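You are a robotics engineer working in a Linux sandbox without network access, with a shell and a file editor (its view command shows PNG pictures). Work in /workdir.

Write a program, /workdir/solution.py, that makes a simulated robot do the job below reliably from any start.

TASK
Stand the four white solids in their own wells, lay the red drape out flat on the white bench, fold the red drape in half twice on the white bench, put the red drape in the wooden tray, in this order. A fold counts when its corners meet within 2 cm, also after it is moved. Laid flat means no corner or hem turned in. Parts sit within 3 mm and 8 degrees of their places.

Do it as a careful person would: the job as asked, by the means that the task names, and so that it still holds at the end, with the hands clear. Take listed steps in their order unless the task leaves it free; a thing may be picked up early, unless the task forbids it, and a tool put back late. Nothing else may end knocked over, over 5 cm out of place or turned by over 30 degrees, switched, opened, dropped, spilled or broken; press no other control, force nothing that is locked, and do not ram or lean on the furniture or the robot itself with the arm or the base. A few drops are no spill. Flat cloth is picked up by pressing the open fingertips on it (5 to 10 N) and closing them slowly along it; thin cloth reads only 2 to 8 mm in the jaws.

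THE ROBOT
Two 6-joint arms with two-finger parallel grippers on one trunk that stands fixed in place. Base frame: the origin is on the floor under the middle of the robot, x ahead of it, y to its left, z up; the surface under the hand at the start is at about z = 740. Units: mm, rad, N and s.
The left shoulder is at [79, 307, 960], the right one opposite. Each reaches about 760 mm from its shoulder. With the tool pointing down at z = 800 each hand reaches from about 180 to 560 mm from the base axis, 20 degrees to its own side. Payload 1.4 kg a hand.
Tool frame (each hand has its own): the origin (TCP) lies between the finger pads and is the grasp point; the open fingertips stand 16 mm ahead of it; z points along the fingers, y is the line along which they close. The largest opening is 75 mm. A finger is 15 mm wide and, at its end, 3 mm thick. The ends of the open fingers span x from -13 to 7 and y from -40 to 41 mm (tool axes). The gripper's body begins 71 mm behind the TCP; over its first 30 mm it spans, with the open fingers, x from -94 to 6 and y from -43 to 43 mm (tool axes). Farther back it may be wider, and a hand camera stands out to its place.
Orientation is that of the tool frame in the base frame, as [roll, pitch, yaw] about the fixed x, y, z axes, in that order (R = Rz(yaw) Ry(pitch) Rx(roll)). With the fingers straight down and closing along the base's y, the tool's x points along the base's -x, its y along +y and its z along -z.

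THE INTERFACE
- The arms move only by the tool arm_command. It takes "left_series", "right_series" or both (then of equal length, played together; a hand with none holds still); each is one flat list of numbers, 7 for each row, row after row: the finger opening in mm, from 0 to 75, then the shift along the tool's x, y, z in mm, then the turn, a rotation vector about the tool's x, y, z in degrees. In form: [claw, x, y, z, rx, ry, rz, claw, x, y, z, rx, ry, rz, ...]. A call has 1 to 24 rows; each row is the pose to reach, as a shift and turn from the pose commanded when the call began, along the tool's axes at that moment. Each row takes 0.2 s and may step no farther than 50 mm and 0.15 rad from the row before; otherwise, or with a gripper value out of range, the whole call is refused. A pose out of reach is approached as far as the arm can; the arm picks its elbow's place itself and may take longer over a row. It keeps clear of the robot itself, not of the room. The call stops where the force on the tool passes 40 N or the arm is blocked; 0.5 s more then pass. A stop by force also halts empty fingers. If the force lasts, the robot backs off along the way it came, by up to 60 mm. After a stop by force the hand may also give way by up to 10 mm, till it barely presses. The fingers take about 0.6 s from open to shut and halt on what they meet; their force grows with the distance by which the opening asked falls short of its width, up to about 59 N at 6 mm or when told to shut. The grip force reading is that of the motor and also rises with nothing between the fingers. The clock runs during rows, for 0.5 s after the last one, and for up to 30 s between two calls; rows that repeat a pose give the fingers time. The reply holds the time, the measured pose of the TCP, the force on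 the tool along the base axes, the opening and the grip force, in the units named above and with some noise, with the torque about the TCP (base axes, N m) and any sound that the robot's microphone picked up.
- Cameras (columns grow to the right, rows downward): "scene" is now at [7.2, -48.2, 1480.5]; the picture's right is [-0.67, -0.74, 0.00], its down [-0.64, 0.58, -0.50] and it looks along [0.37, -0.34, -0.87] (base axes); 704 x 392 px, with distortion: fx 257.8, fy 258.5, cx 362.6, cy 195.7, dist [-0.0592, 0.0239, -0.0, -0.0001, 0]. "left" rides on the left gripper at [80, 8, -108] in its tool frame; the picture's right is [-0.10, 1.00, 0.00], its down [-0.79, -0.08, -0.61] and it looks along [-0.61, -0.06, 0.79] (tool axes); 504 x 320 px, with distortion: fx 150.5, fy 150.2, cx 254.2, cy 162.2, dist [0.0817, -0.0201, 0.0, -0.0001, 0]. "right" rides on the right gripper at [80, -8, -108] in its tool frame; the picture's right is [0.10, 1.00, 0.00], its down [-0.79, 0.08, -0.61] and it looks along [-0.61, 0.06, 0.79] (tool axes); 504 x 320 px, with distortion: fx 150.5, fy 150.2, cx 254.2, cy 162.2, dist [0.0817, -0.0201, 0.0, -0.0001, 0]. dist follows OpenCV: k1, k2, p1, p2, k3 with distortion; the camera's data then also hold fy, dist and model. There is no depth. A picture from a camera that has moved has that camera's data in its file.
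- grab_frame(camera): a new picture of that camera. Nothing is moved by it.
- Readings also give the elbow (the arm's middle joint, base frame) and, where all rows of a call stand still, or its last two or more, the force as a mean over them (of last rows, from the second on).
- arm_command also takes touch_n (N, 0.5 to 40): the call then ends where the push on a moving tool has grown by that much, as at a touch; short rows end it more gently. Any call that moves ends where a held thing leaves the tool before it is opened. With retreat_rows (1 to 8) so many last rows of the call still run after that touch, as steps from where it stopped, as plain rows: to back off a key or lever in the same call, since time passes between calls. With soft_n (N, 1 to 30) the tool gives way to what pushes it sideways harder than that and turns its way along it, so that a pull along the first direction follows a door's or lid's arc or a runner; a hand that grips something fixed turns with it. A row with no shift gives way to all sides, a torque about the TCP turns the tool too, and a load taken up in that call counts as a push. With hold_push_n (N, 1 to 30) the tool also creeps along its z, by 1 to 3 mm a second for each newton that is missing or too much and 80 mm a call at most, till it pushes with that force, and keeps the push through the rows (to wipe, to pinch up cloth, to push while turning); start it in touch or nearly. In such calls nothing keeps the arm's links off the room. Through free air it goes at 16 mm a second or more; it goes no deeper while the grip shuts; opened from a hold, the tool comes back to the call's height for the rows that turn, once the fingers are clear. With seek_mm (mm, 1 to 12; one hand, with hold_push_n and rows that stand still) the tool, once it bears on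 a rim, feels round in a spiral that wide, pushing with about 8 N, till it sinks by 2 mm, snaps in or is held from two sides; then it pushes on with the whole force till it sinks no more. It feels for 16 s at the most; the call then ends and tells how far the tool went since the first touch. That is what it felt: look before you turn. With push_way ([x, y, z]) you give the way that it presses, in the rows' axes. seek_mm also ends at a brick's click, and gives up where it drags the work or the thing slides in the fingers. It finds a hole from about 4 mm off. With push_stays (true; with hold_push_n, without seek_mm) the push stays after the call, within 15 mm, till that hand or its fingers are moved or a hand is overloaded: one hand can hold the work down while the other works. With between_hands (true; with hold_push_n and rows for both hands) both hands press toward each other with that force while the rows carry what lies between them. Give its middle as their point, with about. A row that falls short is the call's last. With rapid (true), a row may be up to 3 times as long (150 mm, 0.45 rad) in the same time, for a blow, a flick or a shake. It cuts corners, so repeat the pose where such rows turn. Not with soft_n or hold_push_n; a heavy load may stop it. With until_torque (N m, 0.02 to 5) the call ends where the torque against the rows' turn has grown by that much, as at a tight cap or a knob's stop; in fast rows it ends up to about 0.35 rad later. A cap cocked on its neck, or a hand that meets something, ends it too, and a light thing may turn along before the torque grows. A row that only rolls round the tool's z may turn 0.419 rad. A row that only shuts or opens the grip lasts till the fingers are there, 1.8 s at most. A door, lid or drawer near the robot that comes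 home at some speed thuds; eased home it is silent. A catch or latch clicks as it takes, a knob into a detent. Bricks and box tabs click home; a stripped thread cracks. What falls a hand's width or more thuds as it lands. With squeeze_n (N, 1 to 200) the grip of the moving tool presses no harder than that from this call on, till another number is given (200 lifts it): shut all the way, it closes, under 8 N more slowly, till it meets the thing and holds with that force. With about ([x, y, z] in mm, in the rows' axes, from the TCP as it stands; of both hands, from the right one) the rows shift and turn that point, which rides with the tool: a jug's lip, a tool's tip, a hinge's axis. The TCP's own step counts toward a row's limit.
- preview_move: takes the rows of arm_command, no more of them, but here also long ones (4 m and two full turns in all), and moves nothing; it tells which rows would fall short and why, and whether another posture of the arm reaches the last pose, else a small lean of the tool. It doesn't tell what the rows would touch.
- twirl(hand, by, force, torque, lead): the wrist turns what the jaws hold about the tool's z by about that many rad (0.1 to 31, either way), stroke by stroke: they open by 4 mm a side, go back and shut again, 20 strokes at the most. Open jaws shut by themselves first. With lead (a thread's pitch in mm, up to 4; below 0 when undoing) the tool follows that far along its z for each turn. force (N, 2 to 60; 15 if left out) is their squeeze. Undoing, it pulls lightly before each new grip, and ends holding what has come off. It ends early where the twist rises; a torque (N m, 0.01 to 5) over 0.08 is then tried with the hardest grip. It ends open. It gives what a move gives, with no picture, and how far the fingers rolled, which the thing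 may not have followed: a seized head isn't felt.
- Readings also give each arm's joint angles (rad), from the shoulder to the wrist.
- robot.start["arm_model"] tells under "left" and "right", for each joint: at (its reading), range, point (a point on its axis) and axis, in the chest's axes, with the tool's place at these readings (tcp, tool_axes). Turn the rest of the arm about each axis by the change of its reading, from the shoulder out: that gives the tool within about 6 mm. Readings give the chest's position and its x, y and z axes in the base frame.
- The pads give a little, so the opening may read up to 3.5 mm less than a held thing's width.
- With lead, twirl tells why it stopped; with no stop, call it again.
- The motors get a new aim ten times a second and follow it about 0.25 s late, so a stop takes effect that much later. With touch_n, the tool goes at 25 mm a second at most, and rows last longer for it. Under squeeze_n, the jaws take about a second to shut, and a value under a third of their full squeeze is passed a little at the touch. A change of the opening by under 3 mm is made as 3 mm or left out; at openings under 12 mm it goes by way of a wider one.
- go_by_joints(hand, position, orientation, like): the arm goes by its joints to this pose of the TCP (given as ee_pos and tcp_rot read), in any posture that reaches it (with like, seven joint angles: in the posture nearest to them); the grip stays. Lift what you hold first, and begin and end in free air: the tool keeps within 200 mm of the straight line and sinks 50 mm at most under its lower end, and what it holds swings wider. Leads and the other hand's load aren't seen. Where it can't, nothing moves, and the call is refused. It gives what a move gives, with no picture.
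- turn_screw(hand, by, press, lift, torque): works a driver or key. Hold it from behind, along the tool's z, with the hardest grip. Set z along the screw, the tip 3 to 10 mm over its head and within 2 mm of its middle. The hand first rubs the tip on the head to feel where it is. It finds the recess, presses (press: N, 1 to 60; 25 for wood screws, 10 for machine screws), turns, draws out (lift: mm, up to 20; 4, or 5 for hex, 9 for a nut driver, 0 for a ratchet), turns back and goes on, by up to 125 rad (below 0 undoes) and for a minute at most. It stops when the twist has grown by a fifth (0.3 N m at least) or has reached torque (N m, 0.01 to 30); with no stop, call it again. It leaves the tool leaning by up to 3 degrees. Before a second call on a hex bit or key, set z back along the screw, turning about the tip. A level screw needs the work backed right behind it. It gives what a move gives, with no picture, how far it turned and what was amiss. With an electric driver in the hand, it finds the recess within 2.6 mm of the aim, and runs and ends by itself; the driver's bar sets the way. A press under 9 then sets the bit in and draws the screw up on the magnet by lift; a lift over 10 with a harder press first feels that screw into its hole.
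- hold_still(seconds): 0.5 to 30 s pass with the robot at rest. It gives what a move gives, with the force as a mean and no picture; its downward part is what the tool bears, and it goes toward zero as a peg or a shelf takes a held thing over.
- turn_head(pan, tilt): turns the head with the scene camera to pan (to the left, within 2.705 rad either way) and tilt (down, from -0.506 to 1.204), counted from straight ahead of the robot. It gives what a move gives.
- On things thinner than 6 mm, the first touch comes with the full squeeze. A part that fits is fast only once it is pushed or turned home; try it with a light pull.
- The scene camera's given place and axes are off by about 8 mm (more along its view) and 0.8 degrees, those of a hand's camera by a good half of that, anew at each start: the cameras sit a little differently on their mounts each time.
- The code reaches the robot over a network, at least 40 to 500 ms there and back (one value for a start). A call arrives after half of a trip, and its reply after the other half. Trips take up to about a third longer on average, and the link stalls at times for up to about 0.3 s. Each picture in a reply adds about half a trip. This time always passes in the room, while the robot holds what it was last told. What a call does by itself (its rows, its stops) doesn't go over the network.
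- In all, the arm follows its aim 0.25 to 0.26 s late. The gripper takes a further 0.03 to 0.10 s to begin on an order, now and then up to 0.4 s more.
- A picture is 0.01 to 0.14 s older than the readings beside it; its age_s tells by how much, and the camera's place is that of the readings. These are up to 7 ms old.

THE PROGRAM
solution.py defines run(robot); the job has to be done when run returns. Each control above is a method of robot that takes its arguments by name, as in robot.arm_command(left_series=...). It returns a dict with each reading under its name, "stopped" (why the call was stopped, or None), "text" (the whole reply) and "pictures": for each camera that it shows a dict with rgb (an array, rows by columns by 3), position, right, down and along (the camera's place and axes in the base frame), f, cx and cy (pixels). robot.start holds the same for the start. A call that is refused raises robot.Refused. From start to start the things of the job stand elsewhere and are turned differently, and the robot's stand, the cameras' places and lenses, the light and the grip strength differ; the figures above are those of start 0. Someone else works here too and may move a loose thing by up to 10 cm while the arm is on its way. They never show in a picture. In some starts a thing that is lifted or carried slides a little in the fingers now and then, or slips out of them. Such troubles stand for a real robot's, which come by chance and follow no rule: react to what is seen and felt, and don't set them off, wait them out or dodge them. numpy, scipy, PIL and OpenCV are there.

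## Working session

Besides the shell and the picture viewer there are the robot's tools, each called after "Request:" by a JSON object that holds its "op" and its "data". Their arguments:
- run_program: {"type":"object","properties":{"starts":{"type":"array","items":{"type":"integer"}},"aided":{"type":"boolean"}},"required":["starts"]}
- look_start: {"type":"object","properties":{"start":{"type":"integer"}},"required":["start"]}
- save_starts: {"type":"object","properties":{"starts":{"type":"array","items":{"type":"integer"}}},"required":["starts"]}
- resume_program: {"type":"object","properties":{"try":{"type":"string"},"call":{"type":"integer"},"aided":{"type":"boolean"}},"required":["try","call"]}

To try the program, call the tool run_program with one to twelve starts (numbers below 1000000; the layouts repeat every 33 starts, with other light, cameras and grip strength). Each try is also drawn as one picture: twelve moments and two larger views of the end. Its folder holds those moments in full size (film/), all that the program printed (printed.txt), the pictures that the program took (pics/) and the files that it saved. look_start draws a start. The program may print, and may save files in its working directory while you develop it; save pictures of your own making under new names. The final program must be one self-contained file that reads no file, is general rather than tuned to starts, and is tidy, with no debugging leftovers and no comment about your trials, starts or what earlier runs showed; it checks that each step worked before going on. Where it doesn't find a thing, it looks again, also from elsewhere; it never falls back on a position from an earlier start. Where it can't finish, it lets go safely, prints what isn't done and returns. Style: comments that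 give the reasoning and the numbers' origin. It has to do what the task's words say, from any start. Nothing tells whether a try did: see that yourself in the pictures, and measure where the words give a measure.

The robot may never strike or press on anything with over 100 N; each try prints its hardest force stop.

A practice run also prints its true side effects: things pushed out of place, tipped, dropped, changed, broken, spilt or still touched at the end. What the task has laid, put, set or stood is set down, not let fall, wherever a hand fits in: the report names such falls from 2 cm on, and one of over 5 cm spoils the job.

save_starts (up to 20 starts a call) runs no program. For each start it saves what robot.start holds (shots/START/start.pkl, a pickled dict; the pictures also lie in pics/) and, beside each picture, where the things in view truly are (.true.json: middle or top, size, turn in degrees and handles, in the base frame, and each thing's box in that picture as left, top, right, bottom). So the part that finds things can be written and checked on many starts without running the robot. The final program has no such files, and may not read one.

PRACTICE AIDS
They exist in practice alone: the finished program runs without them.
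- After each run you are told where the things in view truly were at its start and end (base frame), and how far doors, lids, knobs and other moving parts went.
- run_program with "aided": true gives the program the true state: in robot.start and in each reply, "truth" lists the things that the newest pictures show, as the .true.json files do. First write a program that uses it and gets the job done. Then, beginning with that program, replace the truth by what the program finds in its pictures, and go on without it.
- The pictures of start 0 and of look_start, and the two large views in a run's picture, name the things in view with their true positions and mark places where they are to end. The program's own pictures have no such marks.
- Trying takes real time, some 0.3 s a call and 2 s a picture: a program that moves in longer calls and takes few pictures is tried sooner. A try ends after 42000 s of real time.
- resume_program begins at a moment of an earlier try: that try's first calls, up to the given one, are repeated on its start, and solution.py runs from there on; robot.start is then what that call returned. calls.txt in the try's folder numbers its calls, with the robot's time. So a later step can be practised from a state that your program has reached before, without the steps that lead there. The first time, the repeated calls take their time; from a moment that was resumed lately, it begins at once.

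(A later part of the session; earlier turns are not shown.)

```bash
cd /workdir; for s in 212 213 214 215 216 217 218 219 220 221 222 223; do echo -n "$s: "; wc -l < runs/176_start$s/calls.txt; ls runs/176_start$s/pics/*.png | xargs -n1 basename | sort -n | tail -14 | tr '\n' ' '; echo; done; ls runs/176_start220 runs/176_start220/film; cat runs/176_start220/printed.txt
```

```text
212: 1284
1283_scene.png 1287_left.png 1288_right.png 1301_scene.png 1302_scene.png 1305_right.png 1314_right.png 1317_scene.png 1318_scene.png 1320_left.png 1322_left.png 1324_left.png 1326_left.png 1329_scene.png 
213: 489
490_scene.png 494_left.png 495_right.png 509_scene.png 510_scene.png 512_right.png 521_right.png 523_scene.png 524_scene.png 526_left.png 528_left.png 530_left.png 532_left.png 534_scene.png 
214: 1589
1578_right.png 1591_scene.png 1592_scene.png 1594_right.png 1606_right.png 1608_scene.png 1611_right.png 1621_right.png 1624_scene.png 1627_right.png 1629_right.png 1631_right.png 1633_right.png 1636_scene.png 
215: 515
514_scene.png 518_left.png 519_right.png 532_scene.png 533_scene.png 535_right.png 544_right.png 546_scene.png 547_scene.png 550_left.png 552_left.png 554_left.png 556_left.png 558_scene.png 
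216: 1466
1470_scene.png 1474_left.png 1475_right.png 1487_scene.png 1488_scene.png 1490_right.png 1499_right.png 1501_scene.png 1502_scene.png 1504_left.png 1506_left.png 1508_left.png 1510_left.png 1513_scene.png 
217: 1453
1456_scene.png 1460_left.png 1461_right.png 1474_scene.png 1475_scene.png 1478_right.png 1489_right.png 1492_scene.png 1493_scene.png 1496_left.png 1498_left.png 1500_left.png 1502_left.png 1504_scene.png 
218: 565
550_scene.png 566_scene.png 567_scene.png 569_right.png 579_right.png 581_scene.png 584_left.png 594_left.png 597_scene.png 600_right.png 602_right.png 604_right.png 606_right.png 609_scene.png 
219: 912
916_scene.png 920_left.png 921_right.png 934_scene.png 935_scene.png 937_right.png 948_right.png 950_scene.png 951_scene.png 954_left.png 956_left.png 958_left.png 960_left.png 962_scene.png 
220: 553
551_scene.png 555_left.png 556_right.png 569_scene.png 570_scene.png 573_left.png 582_left.png 585_scene.png 586_scene.png 589_left.png 591_left.png 593_left.png 595_left.png 597_scene.png 
221: 539
536_scene.png 540_left.png 541_right.png 554_scene.png 555_scene.png 557_right.png 566_right.png 568_scene.png 569_scene.png 571_left.png 573_left.png 575_left.png 577_left.png 580_scene.png 
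222: 1723
1699_left.png 1700_right.png 1726_scene.png 1728_right.png 1740_right.png 1742_scene.png 1745_right.png 1756_right.png 1759_scene.png 1762_right.png 1764_right.png 1766_right.png 1768_right.png 1771_scene.png 
223: 497
500_scene.png 504_left.png 505_right.png 517_scene.png 518_scene.png 520_left.png 529_left.png 531_scene.png 532_scene.png 534_left.png 536_left.png 538_left.png 540_left.png 542_scene.png 
runs/176_start220:
calls.txt
film
film.png
pics
printed.txt
solution.py

runs/176_start220/film:
00_0s.png
01_48s.png
02_133s.png
03_211s.png
04_366s.png
05_491s.png
06_629s.png
07_740s.png
08_858s.png
09_967s.png
10_1080s.png
11_1103s.png
The solids sit in their wells.
Lay 1: 20% of the drape lies open.
Lay 2: 59% of the drape lies open.
Lay 3: 70% of the drape lies open.
Lay 4: 71% of the drape lies open.
Lay 5: 68% of the drape lies open.
Lay 6, by a hem: 78% of the drape lies open.
The drape lies flat, with sides of [391. 393. 391. 392.] mm.
The fold's sides are off by 9 mm, its corners by [10.  6.  3.  5.] mm.
The fold's sides are off by 3 mm, its corners by [3. 1. 3. 5.] mm.
The fold's sides are off by 11 mm, its corners by [ 5.  1. -1.  1.] mm.
All steps are done.
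```

```bash
cd /workdir; cat > tools/endcrops.py <<'E'
import cv2, glob, os, sys, numpy as np
def red(im):
    f = im.astype(np.float32); r = f[..., 2] - 2 * f[..., 1] + f[..., 0]
    return (f[..., 2] > 1.5 * f[..., 1]) & (r > 25)
def crop(p, size=64, z=6):
    im = cv2.imread(p); m = red(im).astype(np.uint8)
    n, l, st, c = cv2.connectedComponentsWithStats(m); i = 1 + st[1:, 4].argmax(); x, y = c[i]
    c = cv2.getRectSubPix(im, (size * 2, size * 2), (float(x), float(y)))
    c = cv2.resize(c, (480, 480), interpolation=cv2.INTER_CUBIC)
    cv2.putText(c, p.split("start")[1].replace("/pics/", " ")[:-4], (4, 16), 0, .5, (0, 255, 0), 1)
    return c
tiles = []
for s in range(212, 224):
    ps = sorted(glob.glob("runs/176_start%d/pics/*scene.png" % s), key=lambda p: int(os.path.basename(p).split("_")[0]))
    tiles.append(crop(ps[-1]))
cv2.imwrite("v/ends.png", np.vstack([np.hstack(tiles[i:i + 4]) for i in (0, 4, 8)]))
E
python3 tools/endcrops.py
```

```text
(no output)
```

View /workdir/v/ends.png

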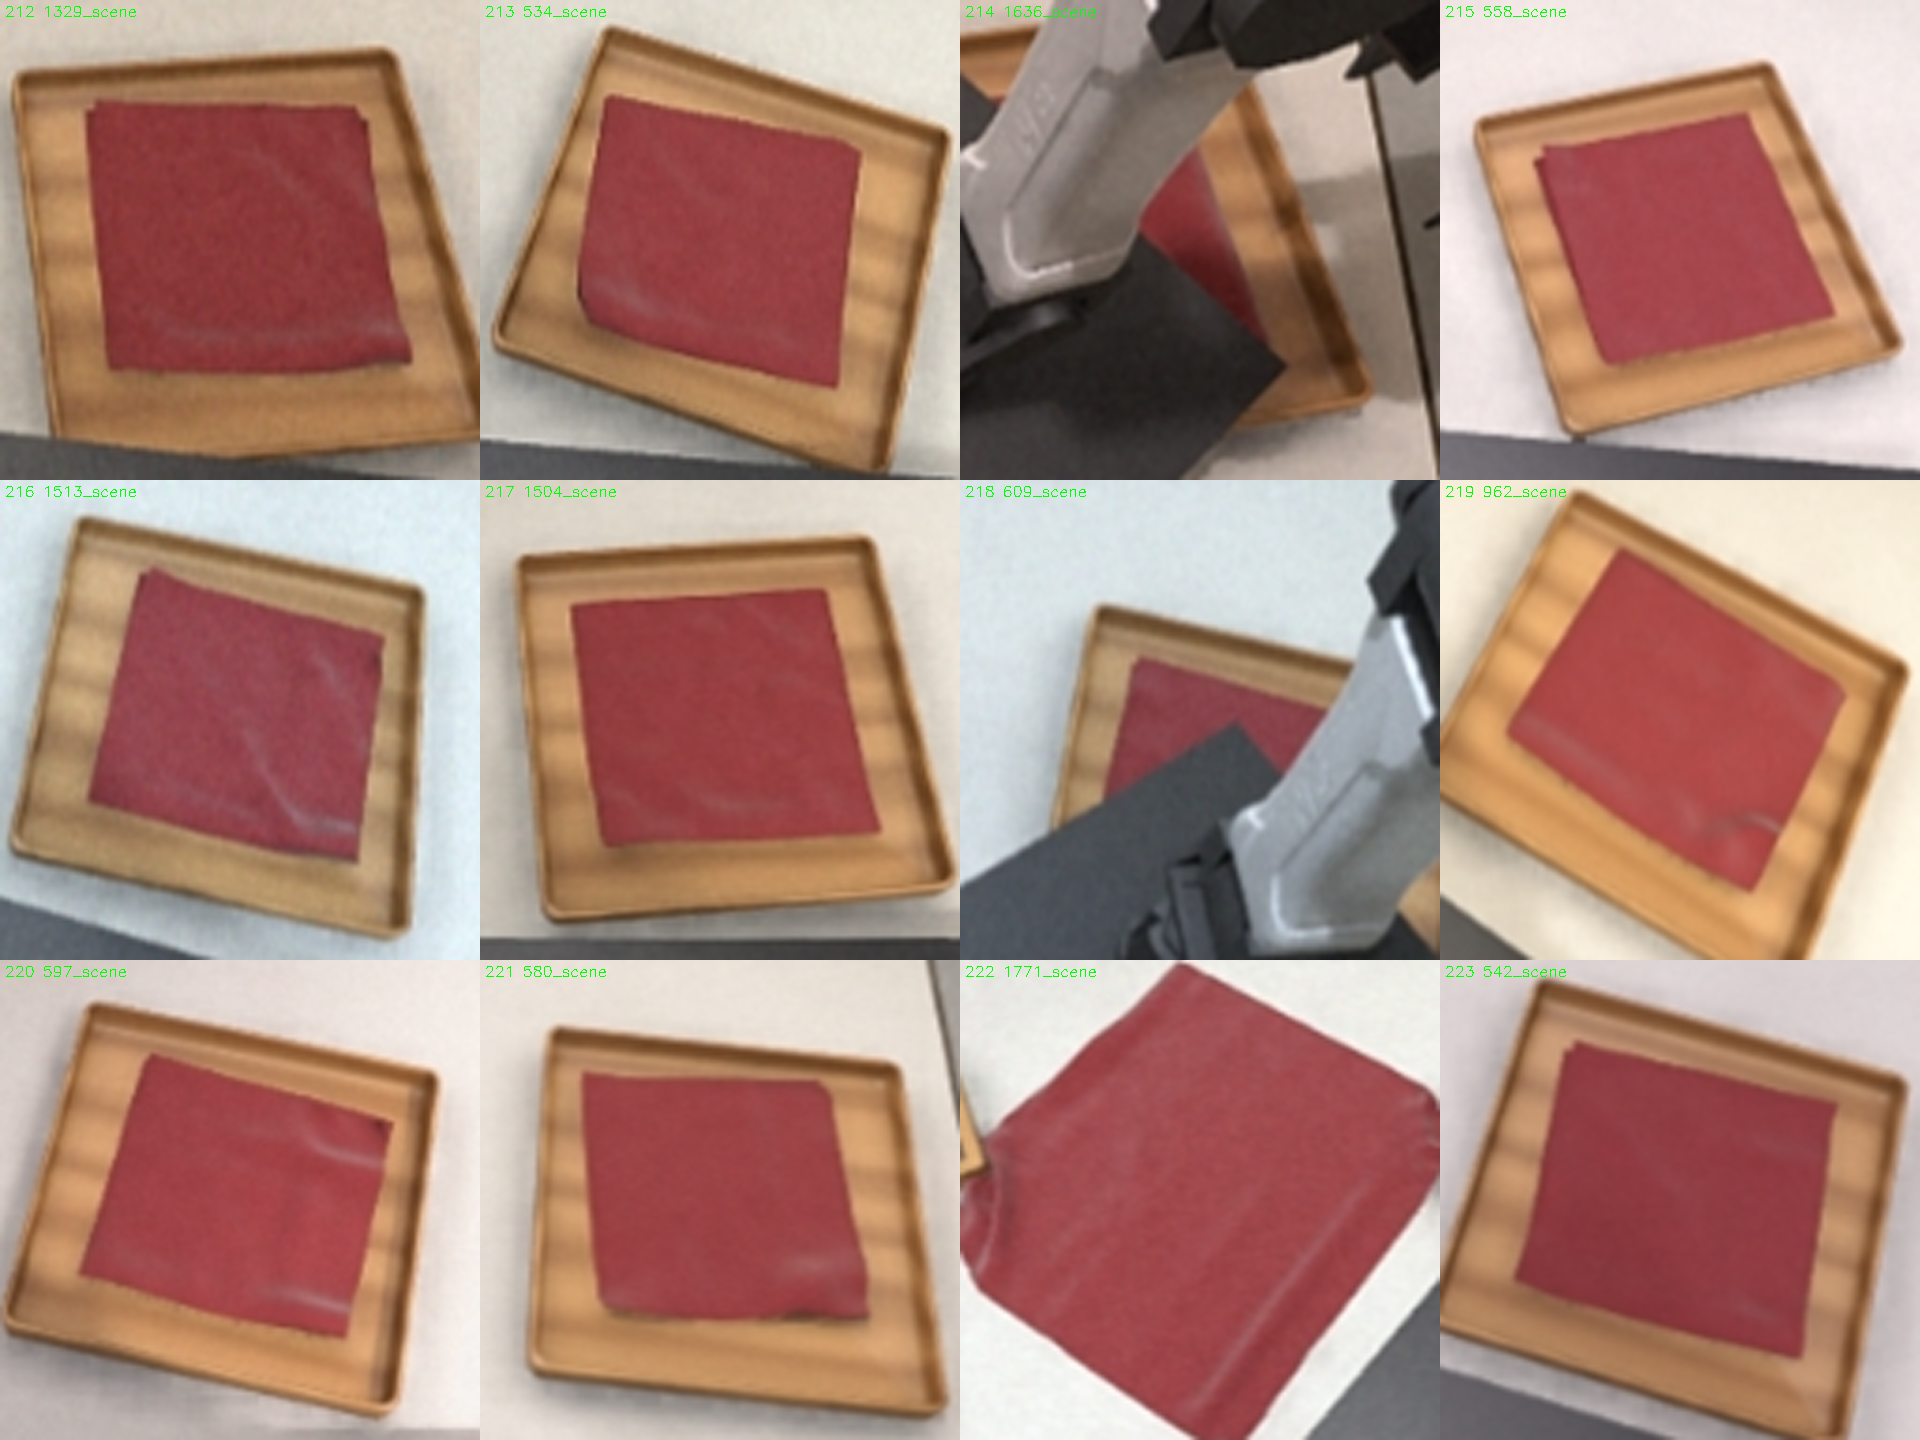

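```bash
cd /workdir; cat runs/176_start220/pics/570_scene.json | head -40; for s in 212 214 216 220; do ls runs/176_start$s/pics/*.png | xargs -n1 basename | sort -n | tail -62 | sed 's/.png//' | tr '\n' ' '; echo; echo; done; cat runs/176_start214/printed.txt runs/176_start216/printed.txt runs/176_start212/printed.txt runs/176_start222/printed.txt
```

```text
{"position": [13.7, -1.2, 1470.4], "right": [-0.0192, -0.9998, 0.0], "down": [-0.9319, 0.0179, -0.3624], "along": [0.3623, -0.007, -0.932], "f": 290.6, "cx": 362.6, "cy": 195.7, "fy": 291.5, "dist": [-0.0592, 0.0239, -0.0, -0.0001, 0], "model": "radial", "age_s": 0.039}987_scene 991_left 992_right 1007_scene 1014_scene 1017_left 1018_right 1043_scene 1047_left 1048_right 1060_scene 1067_scene 1070_left 1071_right 1096_scene 1119_scene 1123_left 1131_left 1138_left 1141_left 1149_left 1153_right 1156_right 1159_scene 1163_left 1164_right 1168_left 1169_right 1173_left 1174_right 1196_scene 1197_scene 1201_left 1202_right 1212_scene 1213_scene 1217_left 1218_right 1222_left 1223_right 1227_left 1228_right 1253_scene 1254_scene 1257_right 1267_scene 1269_right 1280_right 1283_scene 1287_left 1288_right 1301_scene 1302_scene 1305_right 1314_right 1317_scene 1318_scene 1320_left 1322_left 1324_left 1326_left 1329_scene 

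1297_left 1298_right 1324_scene 1338_scene 1342_left 1343_right 1355_scene 1362_scene 1366_left 1367_right 1377_scene 1381_left 1382_right 1408_scene 1422_scene 1426_right 1429_right 1432_right 1435_right 1443_right 1451_right 1453_scene 1457_left 1458_right 1462_left 1463_right 1466_left 1467_right 1489_scene 1490_scene 1494_left 1495_right 1505_scene 1506_scene 1510_left 1511_right 1514_left 1515_right 1518_left 1519_right 1543_scene 1544_scene 1547_right 1557_scene 1559_right 1571_right 1573_scene 1577_left 1578_right 1591_scene 1592_scene 1594_right 1606_right 1608_scene 1611_right 1621_right 1624_scene 1627_right 1629_right 1631_right 1633_right 1636_scene 

1187_left 1188_right 1192_left 1193_right 1197_left 1198_right 1221_scene 1225_scene 1229_left 1230_right 1241_scene 1248_scene 1252_left 1253_right 1278_scene 1302_scene 1305_left 1313_left 1320_left 1323_left 1326_left 1332_right 1340_right 1343_scene 1347_left 1348_right 1352_left 1353_right 1356_left 1357_right 1381_scene 1382_scene 1386_left 1387_right 1397_scene 1398_scene 1402_left 1403_right 1406_left 1407_right 1410_left 1411_right 1438_scene 1439_scene 1443_right 1454_scene 1456_right 1468_right 1470_scene 1474_left 1475_right 1487_scene 1488_scene 1490_right 1499_right 1501_scene 1502_scene 1504_left 1506_left 1508_left 1510_left 1513_scene 

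263_scene 270_scene 274_left 275_right 287_scene 294_scene 298_left 299_right 311_scene 318_scene 322_left 323_right 334_scene 341_scene 345_left 346_right 372_scene 397_scene 401_left 409_left 412_left 416_right 420_right 423_scene 427_left 428_right 432_left 433_right 436_left 437_right 465_scene 466_scene 469_left 470_right 480_scene 481_scene 485_left 486_right 489_left 490_right 493_left 494_right 520_scene 521_scene 525_right 535_scene 537_right 548_right 551_scene 555_left 556_right 569_scene 570_scene 573_left 582_left 585_scene 586_scene 589_left 591_left 593_left 595_left 597_scene 

Looking from where the left arm stopped: left hand out of reach, approached as far as the arm can: row 15 (row 15: the arm would meet the robot's body; short by 38.0 mm and 0.105 rad)
Looking from where the left arm stopped: left hand out of reach, approached as far as the arm can: row 1 (row 1: the arm would meet the robot's body; short by 22.0 mm and 0.122 rad)
The solids sit in their wells.
Lay 1: 25% of the drape lies open.
Lay 2: 59% of the drape lies open.
Lay 3, by a hem: 58% of the drape lies open.
Lay 4: 92% of the drape lies open.
Lay 5: 70% of the drape lies open.
Lay 6, by a hem: 70% of the drape lies open.
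Lay 7: 100% of the drape lies open.
Lay 8: 72% of the drape lies open.
Lay 9, by a hem: 72% of the drape lies open.
The drape lies flat, with sides of [389. 397. 395. 390.] mm.
The fold's sides are off by 5 mm, its corners by [ 8.  3.  2. -1.] mm.
The fold's sides are off by 69 mm, its corners by [ 3. -1.  0.  5.] mm.
Laying the drape out again: the corners of the fold do not meet.
Lay 11: 31% of the drape lies open.
Taking the drape anew: the drape has slipped from the fingers.
Lay 12: 16% of the drape lies open.
Lay 13: 42% of the drape lies open.
Lay 14: 55% of the drape lies open.
Lay 15: 76% of the drape lies open.
Lay 16, by a hem: 76% of the drape lies open.
The drape lies flat, with sides of [395. 395. 386. 387.] mm.
The fold's sides are off by 6 mm, its corners by [1. 1. 2. 4.] mm.
The fold's sides are off by 45 mm, its corners by [ 1.  1.  1. -3.] mm.
Laying the drape out again: the corners of the fold do not meet.
Lay 18: 30% of the drape lies open.
Lay 19: 33% of the drape lies open.
Lay 20: 43% of the drape lies open.
Lay 21: 24% of the drape lies open.
Lay 22: 50% of the drape lies open.
Lay 23: 49% of the drape lies open.
Lay 24: 62% of the drape lies open.
Lay 25: 64% of the drape lies open.
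Lay 26: 66% of the drape lies open.
Lay 27: 69% of the drape lies open.
Lay 28: 68% of the drape lies open.
Lay 29: 81% of the drape lies open.
Lay 30, by a hem: 82% of the drape lies open.
Lay 31: 99% of the drape lies open.
Lay 32: 68% of the drape lies open.
Lay 33, by a hem: 68% of the drape lies open.
The drape lies flat, with sides of [392. 389. 380. 392.] mm.
The fold's sides are off by 11 mm, its corners by [5. 7. 6. 4.] mm.
The fold's sides are off by 7 mm, its corners by [3. 9. 1. 4.] mm.
The fold's sides are off by 8 mm, its corners by [3. 8. 3. 3.] mm.
All steps are done.
Looking for the cube again: it has slipped out.
Looking for the cube again: the fingers read 0 mm on it.
The solids sit in their wells.
Lay 1: 22% of the drape lies open.
Lay 2: 64% of the drape lies open.
Lay 3: 55% of the drape lies open.
Lay 4: 70% of the drape lies open.
Lay 5, by a hem: 83% of the drape lies open.
Lay 6: 98% of the drape lies open.
Lay 7, by a hem: 70% of the drape lies open.
The drape lies flat, with sides of [397. 394. 391. 395.] mm.
The fold's sides are off by 7 mm, its corners by [5. 4. 3. 7.] mm.
The fold's sides are off by 5 mm, its corners by [3. 3. 3. 9.] mm.
The fold's sides are off by 11 mm, its corners by [12.  3.  8.  8.] mm.
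Laying the drape out again: the corners of the fold do not meet.
Lay 9: 27% of the drape lies open.
Lay 10: 37% of the drape lies open.
Lay 11: 71% of the drape lies open.
Lay 12: 73% of the drape lies open.
Lay 13: 71% of the drape lies open.
Lay 14, by a hem: 83% of the drape lies open.
Lay 15: 99% of the drape lies open.
Lay 16, by a hem: 73% of the drape lies open.
Lay 17: 100% of the drape lies open.
Lay 18, by a hem: 72% of the drape lies open.
The drape lies flat, with sides of [389. 394. 390. 398.] mm.
The fold's sides are off by 13 mm, its corners by [14. 15.  5.  6.] mm.
Laying the drape out again: the corners of the fold do not meet.
Lay 20: 49% of the drape lies open.
Lay 21, by a hem: 87% of the drape lies open.
The drape lies flat, with sides of [385. 392. 382. 400.] mm.
The fold's sides are off by 8 mm, its corners by [4. 6. 5. 6.] mm.
The fold's sides are off by 8 mm, its corners by [ 4.  1.  6. 13.] mm.
The fold's sides are off by 10 mm, its corners by [4. 4. 3. 4.] mm.
All steps are done.
The solids sit in their wells.
Lay 1: 21% of the drape lies open.
Lay 2, by a hem: 72% of the drape lies open.
The drape lies flat, with sides of [389. 393. 388. 392.] mm.
The fold's sides are off by 6 mm, its corners by [4. 4. 3. 5.] mm.
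The fold's sides are off by 9 mm, its corners by [ 5.  2.  5. 12.] mm.
The fold's sides are off by 11 mm, its corners by [6. 4. 1. 9.] mm.
Laying the drape out again: the corners of the fold do not meet.
Lay 4: 26% of the drape lies open.
Lay 5: 57% of the drape lies open.
Lay 6: 52% of the drape lies open.
Lay 7: 74% of the drape lies open.
Lay 8: 60% of the drape lies open.
Lay 9: 62% of the drape lies open.
Lay 10: 61% of the drape lies open.
Lay 11, by a hem: 64% of the drape lies open.
Lay 12: 82% of the drape lies open.
Lay 13: 54% of the drape lies open.
Lay 14: 54% of the drape lies open.
Lay 15: 61% of the drape lies open.
Lay 16, by a hem: 67% of the drape lies open.
Lay 17: 90% of the drape lies open.
Lay 18: 61% of the drape lies open.
Lay 19: 55% of the drape lies open.
Lay 20: 59% of the drape lies open.
Lay 21: 59% of the drape lies open.
Lay 22, by a hem: 81% of the drape lies open.
Lay 23: 79% of the drape lies open.
Lay 24, by a hem: 68% of the drape lies open.
Lay 25: 96% of the drape lies open.
Lay 26, by a hem: 70% of the drape lies open.
The drape lies flat, with sides of [383. 392. 387. 394.] mm.
The fold's sides are off by 4 mm, its corners by [ 4.  4. -0.  3.] mm.
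The fold's sides are off by 2 mm, its corners by [3. 1. 4. 5.] mm.
The fold's sides are off by 9 mm, its corners by [8. 2. 1. 6.] mm.
All steps are done.
Putting the six-sided prism back: its well is out of reach now.
The solids sit in their wells.
Lay 1: 22% of the drape lies open.
Lay 2: 30% of the drape lies open.
Lay 3: 48% of the drape lies open.
Lay 4: 57% of the drape lies open.
Lay 5: 63% of the drape lies open.
Lay 6: 78% of the drape lies open.
Lay 7, by a hem: 78% of the drape lies open.
Lay 8: 90% of the drape lies open.
Lay 9: 70% of the drape lies open.
Lay 10, by a hem: 70% of the drape lies open.
Lay 11: 99% of the drape lies open.
Lay 12: 68% of the drape lies open.
Lay 13, by a hem: 68% of the drape lies open.
Lay 14: 98% of the drape lies open.
Lay 15: 71% of the drape lies open.
Lay 16, by a hem: 71% of the drape lies open.
The drape lies flat, with sides of [390. 393. 392. 392.] mm.
The fold's sides are off by 7 mm, its corners by [6. 5. 5. 6.] mm.
The fold's sides are off by 7 mm, its corners by [5. 3. 4. 8.] mm.
The fold's sides are off by 18 mm, its corners by [9. 6. 5. 4.] mm.
Laying the drape out again: the corners of the fold do not meet.
Lay 18: 15% of the drape lies open.
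Lay 19: 24% of the drape lies open.
Lay 20: 26% of the drape lies open.
Lay 21: 37% of the drape lies open.
Lay 22: 81% of the drape lies open.
Lay 23, by a hem: 82% of the drape lies open.
Lay 24: 87% of the drape lies open.
Lay 25: 73% of the drape lies open.
Lay 26, by a hem: 73% of the drape lies open.
Lay 27: 99% of the drape lies open.
Lay 28: 67% of the drape lies open.
Lay 29, by a hem: 67% of the drape lies open.
The drape lies flat, with sides of [394. 395. 396. 384.] mm.
The fold's sides are off by 12 mm, its corners by [17.  4.  4.  2.] mm.
Laying the drape out again: the corners of the fold do not meet.
Lay 31: 50% of the drape lies open.
Lay 32: 55% of the drape lies open.
Lay 33, by a hem: 63% of the drape lies open.
Lay 34: 97% of the drape lies open.
Lay 35: 70% of the drape lies open.
Lay 36, by a hem: 70% of the drape lies open.
The drape lies flat, with sides of [387. 396. 393. 396.] mm.
The fold's sides are off by 5 mm, its corners by [ 5. 15.  4.  3.] mm.
Laying the drape out again: the corners of the fold do not meet.
Lay 38: 49% of the drape lies open.
Lay 39: 89% of the drape lies open.
Lay 40, by a hem: 98% of the drape lies open.
Giving this up: the drape would not lie flat.
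Not done: lay the drape out flat; fold the drape twice; put the drape in the tray.
```

```bash
cd /workdir; cat src/80_spread.py; cat tools/lib.py; sed -n 1,150p src/30_view.py
```

```text
# ------------------------------------------------------- spreading the drape

LAYS = 40     # in all; most heaps lie flat after two to five, a folded drape after some more
BLUNT = 11.0  # the blur of the head's pictures rounds a corner off by up to so much, that of a hand's by 2 mm less
CORNER = 0.3  # from this cornerness on, a tip is taken for one of the drape's own corners
HANG = DRAPE - 28          # how much of the drape hangs from a pinched edge
PLEATED_HANG = DRAPE - 48  # and from a pleated hem
DEEP = 120.0  # so much cloth beyond a grip weighs enough to open its crease in the next lay
DRAWN_BY = 25.0  # how far inside its hems the drape is pressed when it is slid


def near_hem(sheet):
    """The left and the right end of the side of a prism that faces the robot."""
    return sheet.place(sheet.corners[1:3])


def is_spread(quad):
    """Whether all four hems lie out, whatever the corners look like."""
    return quad.outline.area > 0.82 * DRAPE ** 2 and abs(quad.lengths - DRAPE).max() < 50 and quad.waves.max() < 35


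def is_unrolled(quad):
    """Whether no hem is turned in; that would take two or three of the cloth's 17 mm kinks off a side."""
    return is_spread(quad) and (DRAPE - quad.lengths).max() < 24 and quad.waves.max() < 20


def flaw(quad):
    """How far the drape is from flat; above 1, a ridge or a corner would spoil the folds.

    Slack along the sides hides where their middle is. The other two hems can be pulled taut,
    and a corner that is turned in by just one kink can be stroked out.
    """
    slack, diagonals = DRAPE - quad.lengths, norm(quad.corners[:2] - quad.corners[2:])
    return max(*slack / [16, 30, 16, 30], np.ptp(diagonals) / 30, quad.blunt.max() / 18, quad.waves.max() / 12)


class Edge:
    """A stretch of the outline, anticlockwise from one tip to another."""

    def __init__(self, outline, a, b):
        self.tips, self.span, way = (a, b), norm(b.p - a.p), unit(b.p - a.p)
        self.across = np.cross(UP, way)
        points = outline.run(a.index, (b.index - a.index) % len(outline.points) * OUTLINE_STEP)
        self.share = len(points) / len(outline.points)
        self.bulge, self.hollow = ((a.p - points) @ self.across).max(), ((points - a.p) @ self.across).max()

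    @property
    def likeness(self):
        """How much it looks like a whole hem, from 0 to about 1."""
        straight = 1 / (1 + (self.bulge / 20) ** 2 + (self.hollow / 40) ** 2)
        return np.prod([tip.cornerness + 0.2 for tip in self.tips]) * straight * (1 - abs(1 - self.span / DRAPE)) ** 2

    @property
    def is_hem(self):
        """A hem that is rolled in is shorter than this, and a fold between two corners bulges."""
        return (-45 < self.span - DRAPE < 13 and self.bulge < 22 and self.hollow < 15
                and max(tip.cornerness for tip in self.tips) > CORNER)


class Spreading:
    """The second step: from a heap to a flat square.

    Two tips of the outline are lifted, pulled apart and drawn over the bench, till a whole
    hem trails out. Then the drape is lifted by that hem and laid again.
    """

    def __init__(self, hands):
        self.cell, self.hands, self.site = hands.cell, hands, None
        self.lays = 0        # how many have been begun
        self.by_hem = 0      # how often on end it has been laid by a hem
        self.last_held = []  # where the hands let go
        self.missed = []     # where they have got no hold since then
        self.folded = False  # whether folds that went wrong are to be undone

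    def look(self):
        view, site = self.cell.glance(), self.site
        self.site = clear_site(self.cell, site)
        quad = Quad(Outline(view if self.site is site else self.cell.glance()), self.site.yaw)
        drape("spread"); keep(self.cell, site=(self.site.p, self.site.R), by_hem=self.by_hem); show(quad.outline.view, [], "spread", [quad.outline.points])  # dev
        if is_spread(quad): print("   flaw %.2f" % flaw(quad), norm(quad.corners[:2] - quad.corners[2:])); sides("spread")  # dev
        return quad

    def run(self):
        tolerance, mishaps = 1.0, 0
        while self.lays < LAYS and mishaps < 6:
            self.lays += 1
            try:
                quad = self.look()
                if is_unrolled(quad):
                    for side, ends in [(3, [0, 3]), (1, [1, 2])] * (not mishaps):
                        self.hands.smooth(*quad.corners[ends], -quad.out[side])
                    quad = self.look()
                    if is_spread(quad) and flaw(quad) < tolerance and self.corners_lie_out(quad):
                        print(f"The drape lies flat, with sides of {quad.lengths.round()} mm.")
                        return
                    # The head's camera may see it a little small, however well it lies.
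                    tolerance = min(1.4, tolerance + 0.1)
                self.folded &= quad.outline.area < 0.54 * DRAPE ** 2 and np.median(quad.waves) < 12
                self.lay_anew(quad)
                mishaps = 0
            except Failed as trouble:
                print(f"Taking the drape anew: {trouble}.")
                self.hands.give_up(self.site)
                mishaps += 1
        raise Failed("the drape would not lie flat")

    def corners_lie_out(self, quad):
        """Flatten the corners one by one; the head's camera overlooks a small curl, which the folds would enlarge."""
        for i, corner in enumerate(quad.corners):
            blunt = self.hands.flatten(corner, -quad.out[[i, i - 1]])
            if blunt is not None:
                quad.blunt[i] = blunt + 2
            # After very many lays, a doubtful corner is put up with.
            if quad.blunt[i] > BLUNT + 0.3 * max(0, self.lays - 20):
                return False
        return True

    def lay_anew(self, quad):
        grips, turn, by_hem = self.choose(quad)
        print(f"Lay {self.lays}{', by a hem' * by_hem}: {quad.outline.area / DRAPE ** 2:.0%} of the drape lies open.")
        self.missed += [grip.pinch.inner for grip in grips]
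        if type(grips[0].pinch) is Dab:
            self.hands.draw(quad.outline, np.array([grip.pinch.p for grip in grips]),
                            self.landing().mean(0) + DRAWN_BY * self.site.R[:, 0], turn)
            return
        self.hands.approach(grips, quad.outline)
        # Where a flap may lie, only the top layer is taken: a fold that is gripped stays folded.
        self.take(grips, FIRM if by_hem or is_spread(quad) or type(grips[-1].pinch) is Pinch else LIGHT)
        self.by_hem = by_hem * (self.by_hem + 1)
        if by_hem:
            self.lay_by_hem()
        elif len(grips) == 2:
            self.lay(turn)
        else:
            self.trail(*grips)
        self.missed = []
        self.last_held = [at_height(fingertips(grip.arm.goal), BENCH_Z) for grip in grips] * (len(grips) == 2)

    def landing(self):
        """Where the ends of a hem are set down: on the site's near side, or as little beyond as both hands need."""
        places = [near_hem(self.site) + shift * self.site.R[:, 0] for shift in range(0, 61, 10)]
        return next((ends for suits in (Grip.may_pull, bool) for ends in places
                     if self.hands.pair(*self.hands.toes(ends), suits)), places[0])

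    def promise(self, tip):
        """A factor that makes a tip the less worth trying, the more often it has been tried in vain."""
        return 0.3 ** sum(norm(tip.p - p) < 60 for p in self.missed)

    def edges(self, outline):
        """Edges with their merits, the one that is likeliest to be a hem first."""
        edges = []
        for a, b in itertools.permutations(outline.tips(), 2):
            edge = Edge(outline, a, b)
            merit = edge.likeness * self.promise(a) * self.promise(b) * self.cell.chance.uniform(0.7, 1)
            # The same grips would only give the same shape again.
            if self.last_held and cdist([a.p, b.p], self.last_held).min(1).max() < 70:
                merit *= 0.1 + 0.5 * a.cornerness * b.cornerness
            edges += [(merit, edge)] * bool(edge.span > 170 and edge.share < 0.55)
        return sorted(edges, key=first, reverse=True)

    def turn(self, left, right):
        """The turn that lines two places up with the site."""
        return wrap(self.site.yaw + np.pi / 2 - heading(left - right))

    def tip_pleats(self, outline, tip, across):
        """Pleats on a tip, if possible so deep that the flap beyond them opens again."""
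        pleats = [pleat for deeper in (25.0, 0.0) for pleat in corner_pleats(tip, across, deeper)
                  if outline.lack(pleat.inner) < -11 and outline.lack(pleat.outer) < -6]
        for pleat in pleats:
            pleat.merit += norm(pleat.outer - tip.p) / 150
        return pleats or corner_pleats(tip, across, 0.0)

    def heap_grips(self, outline):
        """Grips on a heap's front; a gathered square keeps its hems round the outside, so that is about one hem."""
        back, leftward = self.cell.bench.R.T[:2]
        left = outline.end(leftward - back)
        for forward in 0.35, 0.8, 1.6:
            right = outline.end(-leftward - forward * back)
            pinches = [pinch for pinch in tip_pinches(right.p, (back, leftward), 2 * back)
                       if outline.lack(pinch.inner) < -10]
            if pinches:
                yield self.hands.pair(corner_pleats(left, back, 12.0), pinches), self.turn(left.p, right.p), False

    def deep_grips(self, quad):
        """Grips on both sides, to turn the drape over: that brings the far hem near and brushes its other face."""
        away = unit(quad.middles[3] - quad.middles[1])
        beyond = min(DRAPE - DEEP, norm(quad.middles[3] - quad.middles[1]) - 70)
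        ends = quad.outline.chord(quad.middles[3] - beyond * away, np.cross(away, UP))
        return self.hands.pair(*zip(middle_pleats(*ends))), self.turn(*ends), False

    def sliding_grips(self, tips, ways):
        """Grips by which an edge that faces the robot is slid nearer, unless it lies there already."""
        turn, far = abs(self.turn(*tips)), norm(np.mean(tips, 0) - self.landing().mean(0))
        return turn < 0.8 and (turn > 0.2 or far > 30) and self.hands.pair(*(
            dabs(tip + DRAWN_BY * sum(hems), hems[0]) for tip, hems in zip(tips, ways)))

    def choose(self, quad):
        """The grips for the next lay, the turn that lines them up with the site, and whether they hold a hem."""
        for grips, turn, by_hem in self.choices(quad):
            if grips and abs(turn) < 1.9:
                return grips, turn, by_hem
        raise Failed("no part of the drape is within reach")

    def hem_choices(self, ends, tips):
        """Grips on a hem, or if that lies too far off, those by which it is first slid nearer."""
        ways, turn = hem_ways(*ends), self.turn(*ends)
        yield self.hands.hem_pair([diagonal_pleat(*end) for end in zip(tips, ways)], self.landing()), turn, True
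        yield self.sliding_grips(tips, ways), turn, False

    def edge_choice(self, outline, edges):
        """The best grips on the two tips of an edge."""
        best = 0.0, None, 0.0
        for merit, edge in edges:
            for tips in itertools.permutations(edge.tips):
                turn = self.turn(tips[0].p, tips[1].p)
                if merit > best[0] and abs(turn) < 1.9:
                    grips = self.hands.pair(*(self.tip_pleats(outline, tip, edge.across) for tip in tips))
                    # Fingers that close along the lifted edge curl the hems beside it.
                    share = np.prod([0.3 + 0.7 * (grip.pinch.way @ edge.across) ** 4 for grip in grips or ()])
                    if share < 0.5 or not grips:
                        slide = tips == edge.tips and self.sliding_grips(*zip(*((tip.p, tip.hems) for tip in tips)))
                        grips, share = (slide, 0.5) if slide else (grips, share * bool(grips))
                    if grips: print("  pair %.3f %.2f" % (merit, share), [(t.p[:2].round().tolist(), round(float(t.cornerness), 2), is_corner(t.p)) for t in tips])  # dev
                    best = max(best, (merit * share * (1 - 0.15 * turn ** 2), grips, turn), key=first)
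        return *best[1:], False

    def choices(self, quad):
        outline, edges = quad.outline, self.edges(quad.outline)[:12]
        if outline.area < 0.38 * DRAPE ** 2 and len(self.missed) < 4 and not self.last_held:
            yield from self.heap_grips(outline)
        if is_spread(quad) and len(self.missed) < 8:
            near = quad.corners[1:3]
            # A lay by the hem takes out slack and brushes out the far hem, but leaves the held one rolled in.
            if (self.by_hem < 1 + is_unrolled(quad)
                    and quad.blunt[slice(4) if self.by_hem else slice(1, 3)].max() < BLUNT):
                yield from self.hem_choices(near, near + np.maximum(quad.blunt[1:3, None], 0) * unit(quad.p - near))
            yield self.deep_grips(quad)
        if not self.by_hem and not self.folded:
            for tips in (edge.tips for _, edge in edges if edge.is_hem and self.promise(edge.tips[0]) > 0.05):
                yield from self.hem_choices(*[np.array([tip.p for tip in tips])] * 2)
        if outline.area > 0.7 * DRAPE ** 2 and self.by_hem and len(self.missed) < 4:
            yield self.deep_grips(quad)
        yield self.edge_choice(outline, edges)
        for tip in sorted(outline.tips(), reverse=True,
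                          key=lambda tip: self.promise(tip) * (tip.cornerness + self.cell.chance.uniform(0, 0.5))):
            yield (self.hands.grips(self.cell.nearest_arm(tip.p), self.tip_pleats(outline, tip, tip.hems[0]))[:1],
                   0.0, False)

    def take(self, grips, force):
        """Pinch; a hand that gets nothing tries again, harder and farther in, as a raised tip looks too far out."""
        self.hands.pinch(grips, force)
        for grip in grips:
            for more in 1.5, 5.0:
                if grip.arm.width < EMPTY:
                    deeper = type(grip.pinch)(grip.pinch.inner + (6 + 3 * more) * grip.pinch.way, grip.pinch.way)
                    self.hands.pinch([Grip(grip.arm, deeper, grip.yaw, grip.lean)], force + more)
            if grip.arm.width < EMPTY:
                raise Moved("the fingers got no cloth")

    def hang(self):
        """How far the drape hangs down from the fingers, as the head sees it."""
        view, drops = self.cell.look(), np.arange(0, HANG + 10, 8)
        left, right = (fingertips(arm.pose) for arm in self.cell.arms)
        spots = left + np.outer(np.linspace(-0.2, 1.2, 21), right - left) - drops[:, None, None] * UP
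        show(view, [], "hang", [spots.reshape(-1, 3)[::3]], 1)  # dev
        return drops[sample(np.uint8(view.red), view.project(spots)).any(1)].max(initial=210)

    def lay(self, turn):
        """Lift the drape clear, pull it taut and draw it away over the bench, so that its free corners lie near."""
        hands, site = self.hands, self.site
        hands.raise_both(120, rest=0)
        hands.carry(hands.abreast(site, hands.span, (-40, HANG + 45)), rz(turn), step=35)
        span = hands.stretch(560)
        # The head misjudges the hang by up to 45 mm, and a hem that touches the bench on the way in
        # is tucked under on the way out.
        top = min(self.hang() + 45, HANG + 10)
        hands.carry(hands.abreast(site, span, (-170, top + 25), (-190, top)), rest=4)
        print("   hangs", top); trace(self.cell, "hangs", site, False)  # dev
        # The way begins shallow and is longer than the drape, so that the bench brushes the hem out.
        span = min(span, DRAPE)
        end = self.farthest(span, 40, np.arange(min(top - 90, 250), 120, -20))
        hands.carry(hands.abreast(site, span, (-30, top - 85), (end - 15, 45), (end, 25)), step=28)
        hands.release(site.R[:, 0])

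    def lay_by_hem(self):
        """The same toward the robot, so that it lands with the same face up and the pleats can be opened again."""
        hands, site = self.hands, self.site
        grips = hands.landing(self.landing())
        # The cloth hangs flat from fingers that close square to it and point along its diagonals.
        hanging = {grip.arm: tilted(side * site.R[:, 1], 45) @ rz(side * np.pi / 4) @ grip.R
                   for grip, side in zip(grips, (1, -1))}
        hands.raise_both(120, rest=0)
        hands.carry(hands.abreast(site, hands.span, (40, PLEATED_HANG + 45)), hands.turns_to(hanging), step=35)
        span = hands.stretch(520)
        # The longer the way back, the tauter the drape lands.
        x = self.farthest(span, PLEATED_HANG + 22, np.arange(310, 200, -20))
        hands.carry(hands.abreast(site, span, (x, PLEATED_HANG + 22), (x, PLEATED_HANG)), rest=4)
        trace(self.cell, "hang", site, False)  # dev
        hands.set_down(grips, span)

    def farthest(self, span, height, stations):
        """The first of some stations on the site's axis over which the drape can be held, else the last."""
        cell, site = self.cell, self.site
        for x in stations[:-1]:
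            sheet = site.at(site.place((x - HALF) * level(0)))
            corners = sheet.place(sheet.corners)
            # A hem hangs some 15 mm narrower on either side than it lies.
            room = min(cell.edge_gap(corners).min() + 25, cell.wall_gap(corners, 0) + 5,
                       room_round(sheet, [cell.holder]) + 5)
            if (x < HALF or room > 0) and self.hands.can_hold(self.hands.abreast(site, span, (x, height))):
                print("   farthest", x, "of", stations[0])  # dev
                return x
        print("   farthest", stations[-1], "of", stations[0])  # dev
        return stations[-1]

    def trail(self, grip):
        """With one hand, string the drape out across the site, where both hands get at it."""
        side = -SIDE[grip.arm.hand]
        way = self.site.place(np.array([[0, -60 * side, HANG], [0, 170 * side, 20]]))
        self.hands.carry({grip.arm: [fingertips(grip.arm.goal) + 200 * UP, *way]}, step=20)
        self.hands.release(side * self.site.R[:, 1])
"""Loads the src modules for offline work."""
import glob,pickle,sys,json,time
sys.path.insert(0,'/workdir/tools')
from mont import mont
for _f in sorted(glob.glob('/workdir/src/[0-9]*.py')): exec(compile(open(_f).read(),_f,'exec'))
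np.set_printoptions(precision=2,suppress=True,linewidth=170)
def bgr(v,scale=1):
    im=(np.clip(v.colour[...,::-1]*215,0,255)).astype(np.uint8)
    return cv2.resize(im,None,fx=scale,fy=scale,interpolation=cv2.INTER_CUBIC) if scale!=1 else im.copy()
def dots(im,uv,scale=1,col=(0,255,0),r=1):
    for u in np.asarray(uv).reshape(-1,2):
        if abs(u).max()<5000: cv2.circle(im,tuple(int(round(16*((x+.5)*scale-.5))) for x in u),int(16*r),col,-1,cv2.LINE_AA,4)
    return im
def load_survey(f):
    st,out=pickle.load(open(f,'rb'))
    arms={h:Arm(h,st) for h in SIDE};cams={h:Camera(h,st,arms.get(h)) for h in ('scene','left','right')}
    V=[];T={t['name']:t for t in st['truth']}
    for o in out:
        if o['cam'] in arms: arms[o['cam']].drag=o['drag'];arms[o['cam']].width=75
        V.append(View(cams[o['cam']],o['pic']));T.update(o['truth'])
    return V,T,arms,cams

SHAPES={s.name:s for s in (CUBE,HEXAGON,CYLINDER,BALL,HOLDER,TRAY,BOARD)}
def show(*a,**k): pass
def miss(*a): return ''
def load_dbg(f):
    d=pickle.load(open(f,'rb')); v=View.__new__(View); v.__dict__.update(d['view']); v.colour=v.colour.astype(np.float32); v.grey=v.colour.mean(2); v.bench=v.open&v.white&(v.grey>0.38)
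    return v,[SHAPES[n].at(p,R) for n,p,R in d['things'] if n in SHAPES],d['points'],d['truth']
# ------------------------------------------------------------------ pictures

BRIGHTER = np.array([1.0, 1.0, 1.0]) / 3
LESS_WARM = np.array([-1.0, 0.0, 1.0])
# The outline of a finger as its own hand's camera sees it, from the root of
# the pad over the tip to the back: tool x, y outward from the pad, tool z.
FINGER = np.array([[-43.9, 0.0, -38.0], [-7.6, 0.0, 16.2], [6.5, 0.0, 16.0],
                   [6.5, 1.8, 16.0], [8.5, 5.6, -14.7], [10.6, 17.8, -50.0]])


def sample(image, uv):
    """Bilinear values of an image at pixel places of any shape."""
    grid = uv.reshape(-1, uv.shape[-2], 2).astype(np.float32)
    values = cv2.remap(image, grid, None, cv2.INTER_LINEAR, borderMode=cv2.BORDER_REPLICATE)
    return values.reshape(uv.shape[:-1] + image.shape[2:])


def disc(radius):
    return cv2.getStructuringElement(cv2.MORPH_ELLIPSE, (2 * int(radius) + 1,) * 2)


def fill_hull(mask, uv):
    cv2.fillConvexPoly(mask, cv2.convexHull(np.round(uv * 16).astype(np.int32)), 1, shift=4)


def given_place(picture):
    axes = np.array([picture["right"], picture["down"], picture["along"]], float).T
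    return np.array(picture["position"], float), Rotation.from_matrix(axes).as_matrix()


class Camera:
    """A camera, and how far it sits off the place that is given for it."""

    def __init__(self, name, start, arm=None):
        self.name, self.arm = name, arm
        self.error = np.zeros(6)  # shift and turn in its own axes
        if arm:
            p, R = given_place(start["pictures"][name])
            self.mount = np.array([80.0, -8.0 * SIDE[name], -108.0]), arm.read[1].T @ R
            # Its pictures' places differ from the arm's readings by a constant.
            self.bias = p - arm.read[0] - arm.read[1] @ self.mount[0]

    def set_error(self, error):
        self.error = error

    def corrected(self, p, R):
        return p + R @ self.error[:3], R @ turn_matrix(self.error[3:])


class View:
    """A picture, balanced so that the bench is white, and where it was taken."""

    def __init__(self, camera, picture):
        self.camera, self.given = camera, given_place(picture)
        self.focal = np.float32([picture["f"], picture.get("fy", picture["f"])])
        self.centre = np.float32([picture["cx"], picture["cy"]])
        self.k1, self.k2 = map(float, picture.get("dist", (0, 0))[:2])
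        arm = camera.arm
        if arm:
            R = self.given[1] @ camera.mount[1].T
            p = self.given[0] - camera.bias - R @ camera.mount[0]
            self.q = inverse(arm.hand, p, R) - GEAR_PLAY * arm.drag
            self.width = arm.width
        self.locate()

        rgb = cv2.GaussianBlur(np.asarray(picture["rgb"], np.float32), (0, 0), 0.6)
        pixels = rgb[::4, ::4].reshape(-1, 3)
        pixels = pixels[pixels.max(1) < 250]  # clipped ones have lost their colour cast
        self.colour = rgb / np.median(pixels[pixels.min(1) >= np.percentile(pixels.min(1), 75)], 0)
        self.grey = self.colour.mean(2)
        r, g, b = np.log(cv2.GaussianBlur(self.colour, (0, 0), 0.7) + 0.04).transpose(2, 0, 1)
        # Log colour ratios: the holder and tray are yellower than floor, door and drape.
        self.wood = (r - b > 0.45) & (g - b > 0.22) & (r - g < 0.6)
        self.red = (r - g > 0.4) & (g - b < 0.2) & ~self.wood
        self.pale = self.wood | (r - b > 0.22) & (g - b > 0.42 * (r - b))  # glare leaves wood only its hue
        self.blue = b - r > 0.25
        self.white = (abs(r - b) < 0.25) & (r - g < 0.2) & (self.grey > 0.2)
        self.mask_robot()
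        self.bench = self.open & self.white & (self.grey > 0.38)  # shadows are lighter than that, the hands darker
        self.evidence = {}

    def locate(self):
        """Place the view by the present calibration."""
        arm = self.camera.arm
        if arm:
            p, R = self.tool = arm.tool(self.q + arm.offset)
            shift, turn = self.camera.corrected(*self.camera.mount)
            self.p, self.R = p + R @ shift, R @ turn
        else:
            self.p, self.R = self.camera.corrected(*self.given)

    def mask_robot(self):
        """Set self.open: 1 where neither the own hand nor the robot's plate is in the way."""
        hidden = np.zeros(self.grey.shape, np.uint8)
        if self.camera.arm:
            finger = np.vstack([FINGER, [[11, 21, -68], [-70, 0, -68], [-70, 21, -68]]]) + [0, self.width / 2, 0]
            body = np.array(list(itertools.product((-94, 10), (-50, 50), (-58, -100))))
            for part in (finger, finger * [1, -1, 1], body):
                fill_hull(hidden, self.project(self.tool[0] + part @ self.tool[1].T))
        else:
            corners = np.array(list(itertools.product((-1, 1), repeat=3)))
            fill_hull(hidden, self.project(PLATE_CENTRE + corners * PLATE_HALF))
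        hidden[[0, -1]] = hidden[:, [0, -1]] = 1
        self.open = 1 - cv2.dilate(hidden, disc(3))

    def mask_arm(self, arm):
        """Take an arm out of the open part of a scene view."""
        hidden, ring = np.zeros_like(self.open), np.array([level(angle) for angle in np.arange(8) * np.pi / 4])
        for centre, radius in zip(arm_balls(arm.hand, arm.q), LINK_RADII):
            fill_hull(hidden, self.project(centre + (radius + 15) * ring @ self.R.T))
        self.open &= 1 - hidden

    def stretch(self, x):
        r2 = np.minimum(x[..., :1] ** 2 + x[..., 1:] ** 2, 4.0)
        return 1 + r2 * (self.k1 + self.k2 * r2)

    def pixel(self, local):
        x = local[..., :2] / np.maximum(local[..., 2:], 1)
        return x * self.stretch(x) * self.focal + self.centre

    def project(self, points):
        return self.pixel((points - self.p) @ self.R)

    def on_plane(self, uv, z):
        x = bent = (np.asarray(uv, float) - self.centre) / self.focal
        for _ in range(12):
            x = bent / self.stretch(x)
        ray = np.concatenate([x, np.ones_like(x[..., :1])], -1) @ self.R.T
        return self.p + ray * (z - self.p[2]) / np.minimum(ray[..., 2:], -1e-3)

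    def normals(self, points, along, out):
        """Pixels of edge points, and there the picture's normals on the side of out."""
        uv, ahead, beside = self.project(np.array([points, points + along, points + out]))
        normal = unit((ahead - uv)[:, ::-1] * [1, -1])
        return uv, normal * np.where(((beside - uv) * normal).sum(1) < 0, -1, 1)[:, None]

    def seek_edges(self, uv, normal, contrast, reach):
        """Distance along each normal to the best edge within reach pixels, and its strength.

        contrast is the colour change expected along the normal; None takes any.
        """
        steps = np.arange(-reach - 1, reach + 1.01, 0.5)
        profile = sample(self.colour, uv[:, None] + steps[:, None] * normal[:, None])
        slope = profile[:, 2:] - profile[:, :-2]
        slope = norm(slope) / 3 ** 0.5 if contrast is None else slope @ contrast
        before, here, after, steps = slope[:, :-2], slope[:, 1:-1], slope[:, 2:], steps[2:-2]
        peaks = np.where((here >= before) & (here >= after), here, 0)
        best = np.arange(len(uv)), np.argmax(peaks * np.exp(-(steps / reach) ** 2), 1)
        lean = (after - before)[best] / np.maximum((2 * here - before - after)[best], 1e-6)
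        return steps[best[1]] + 0.25 * np.clip(lean, -1, 1), peaks[best]
```

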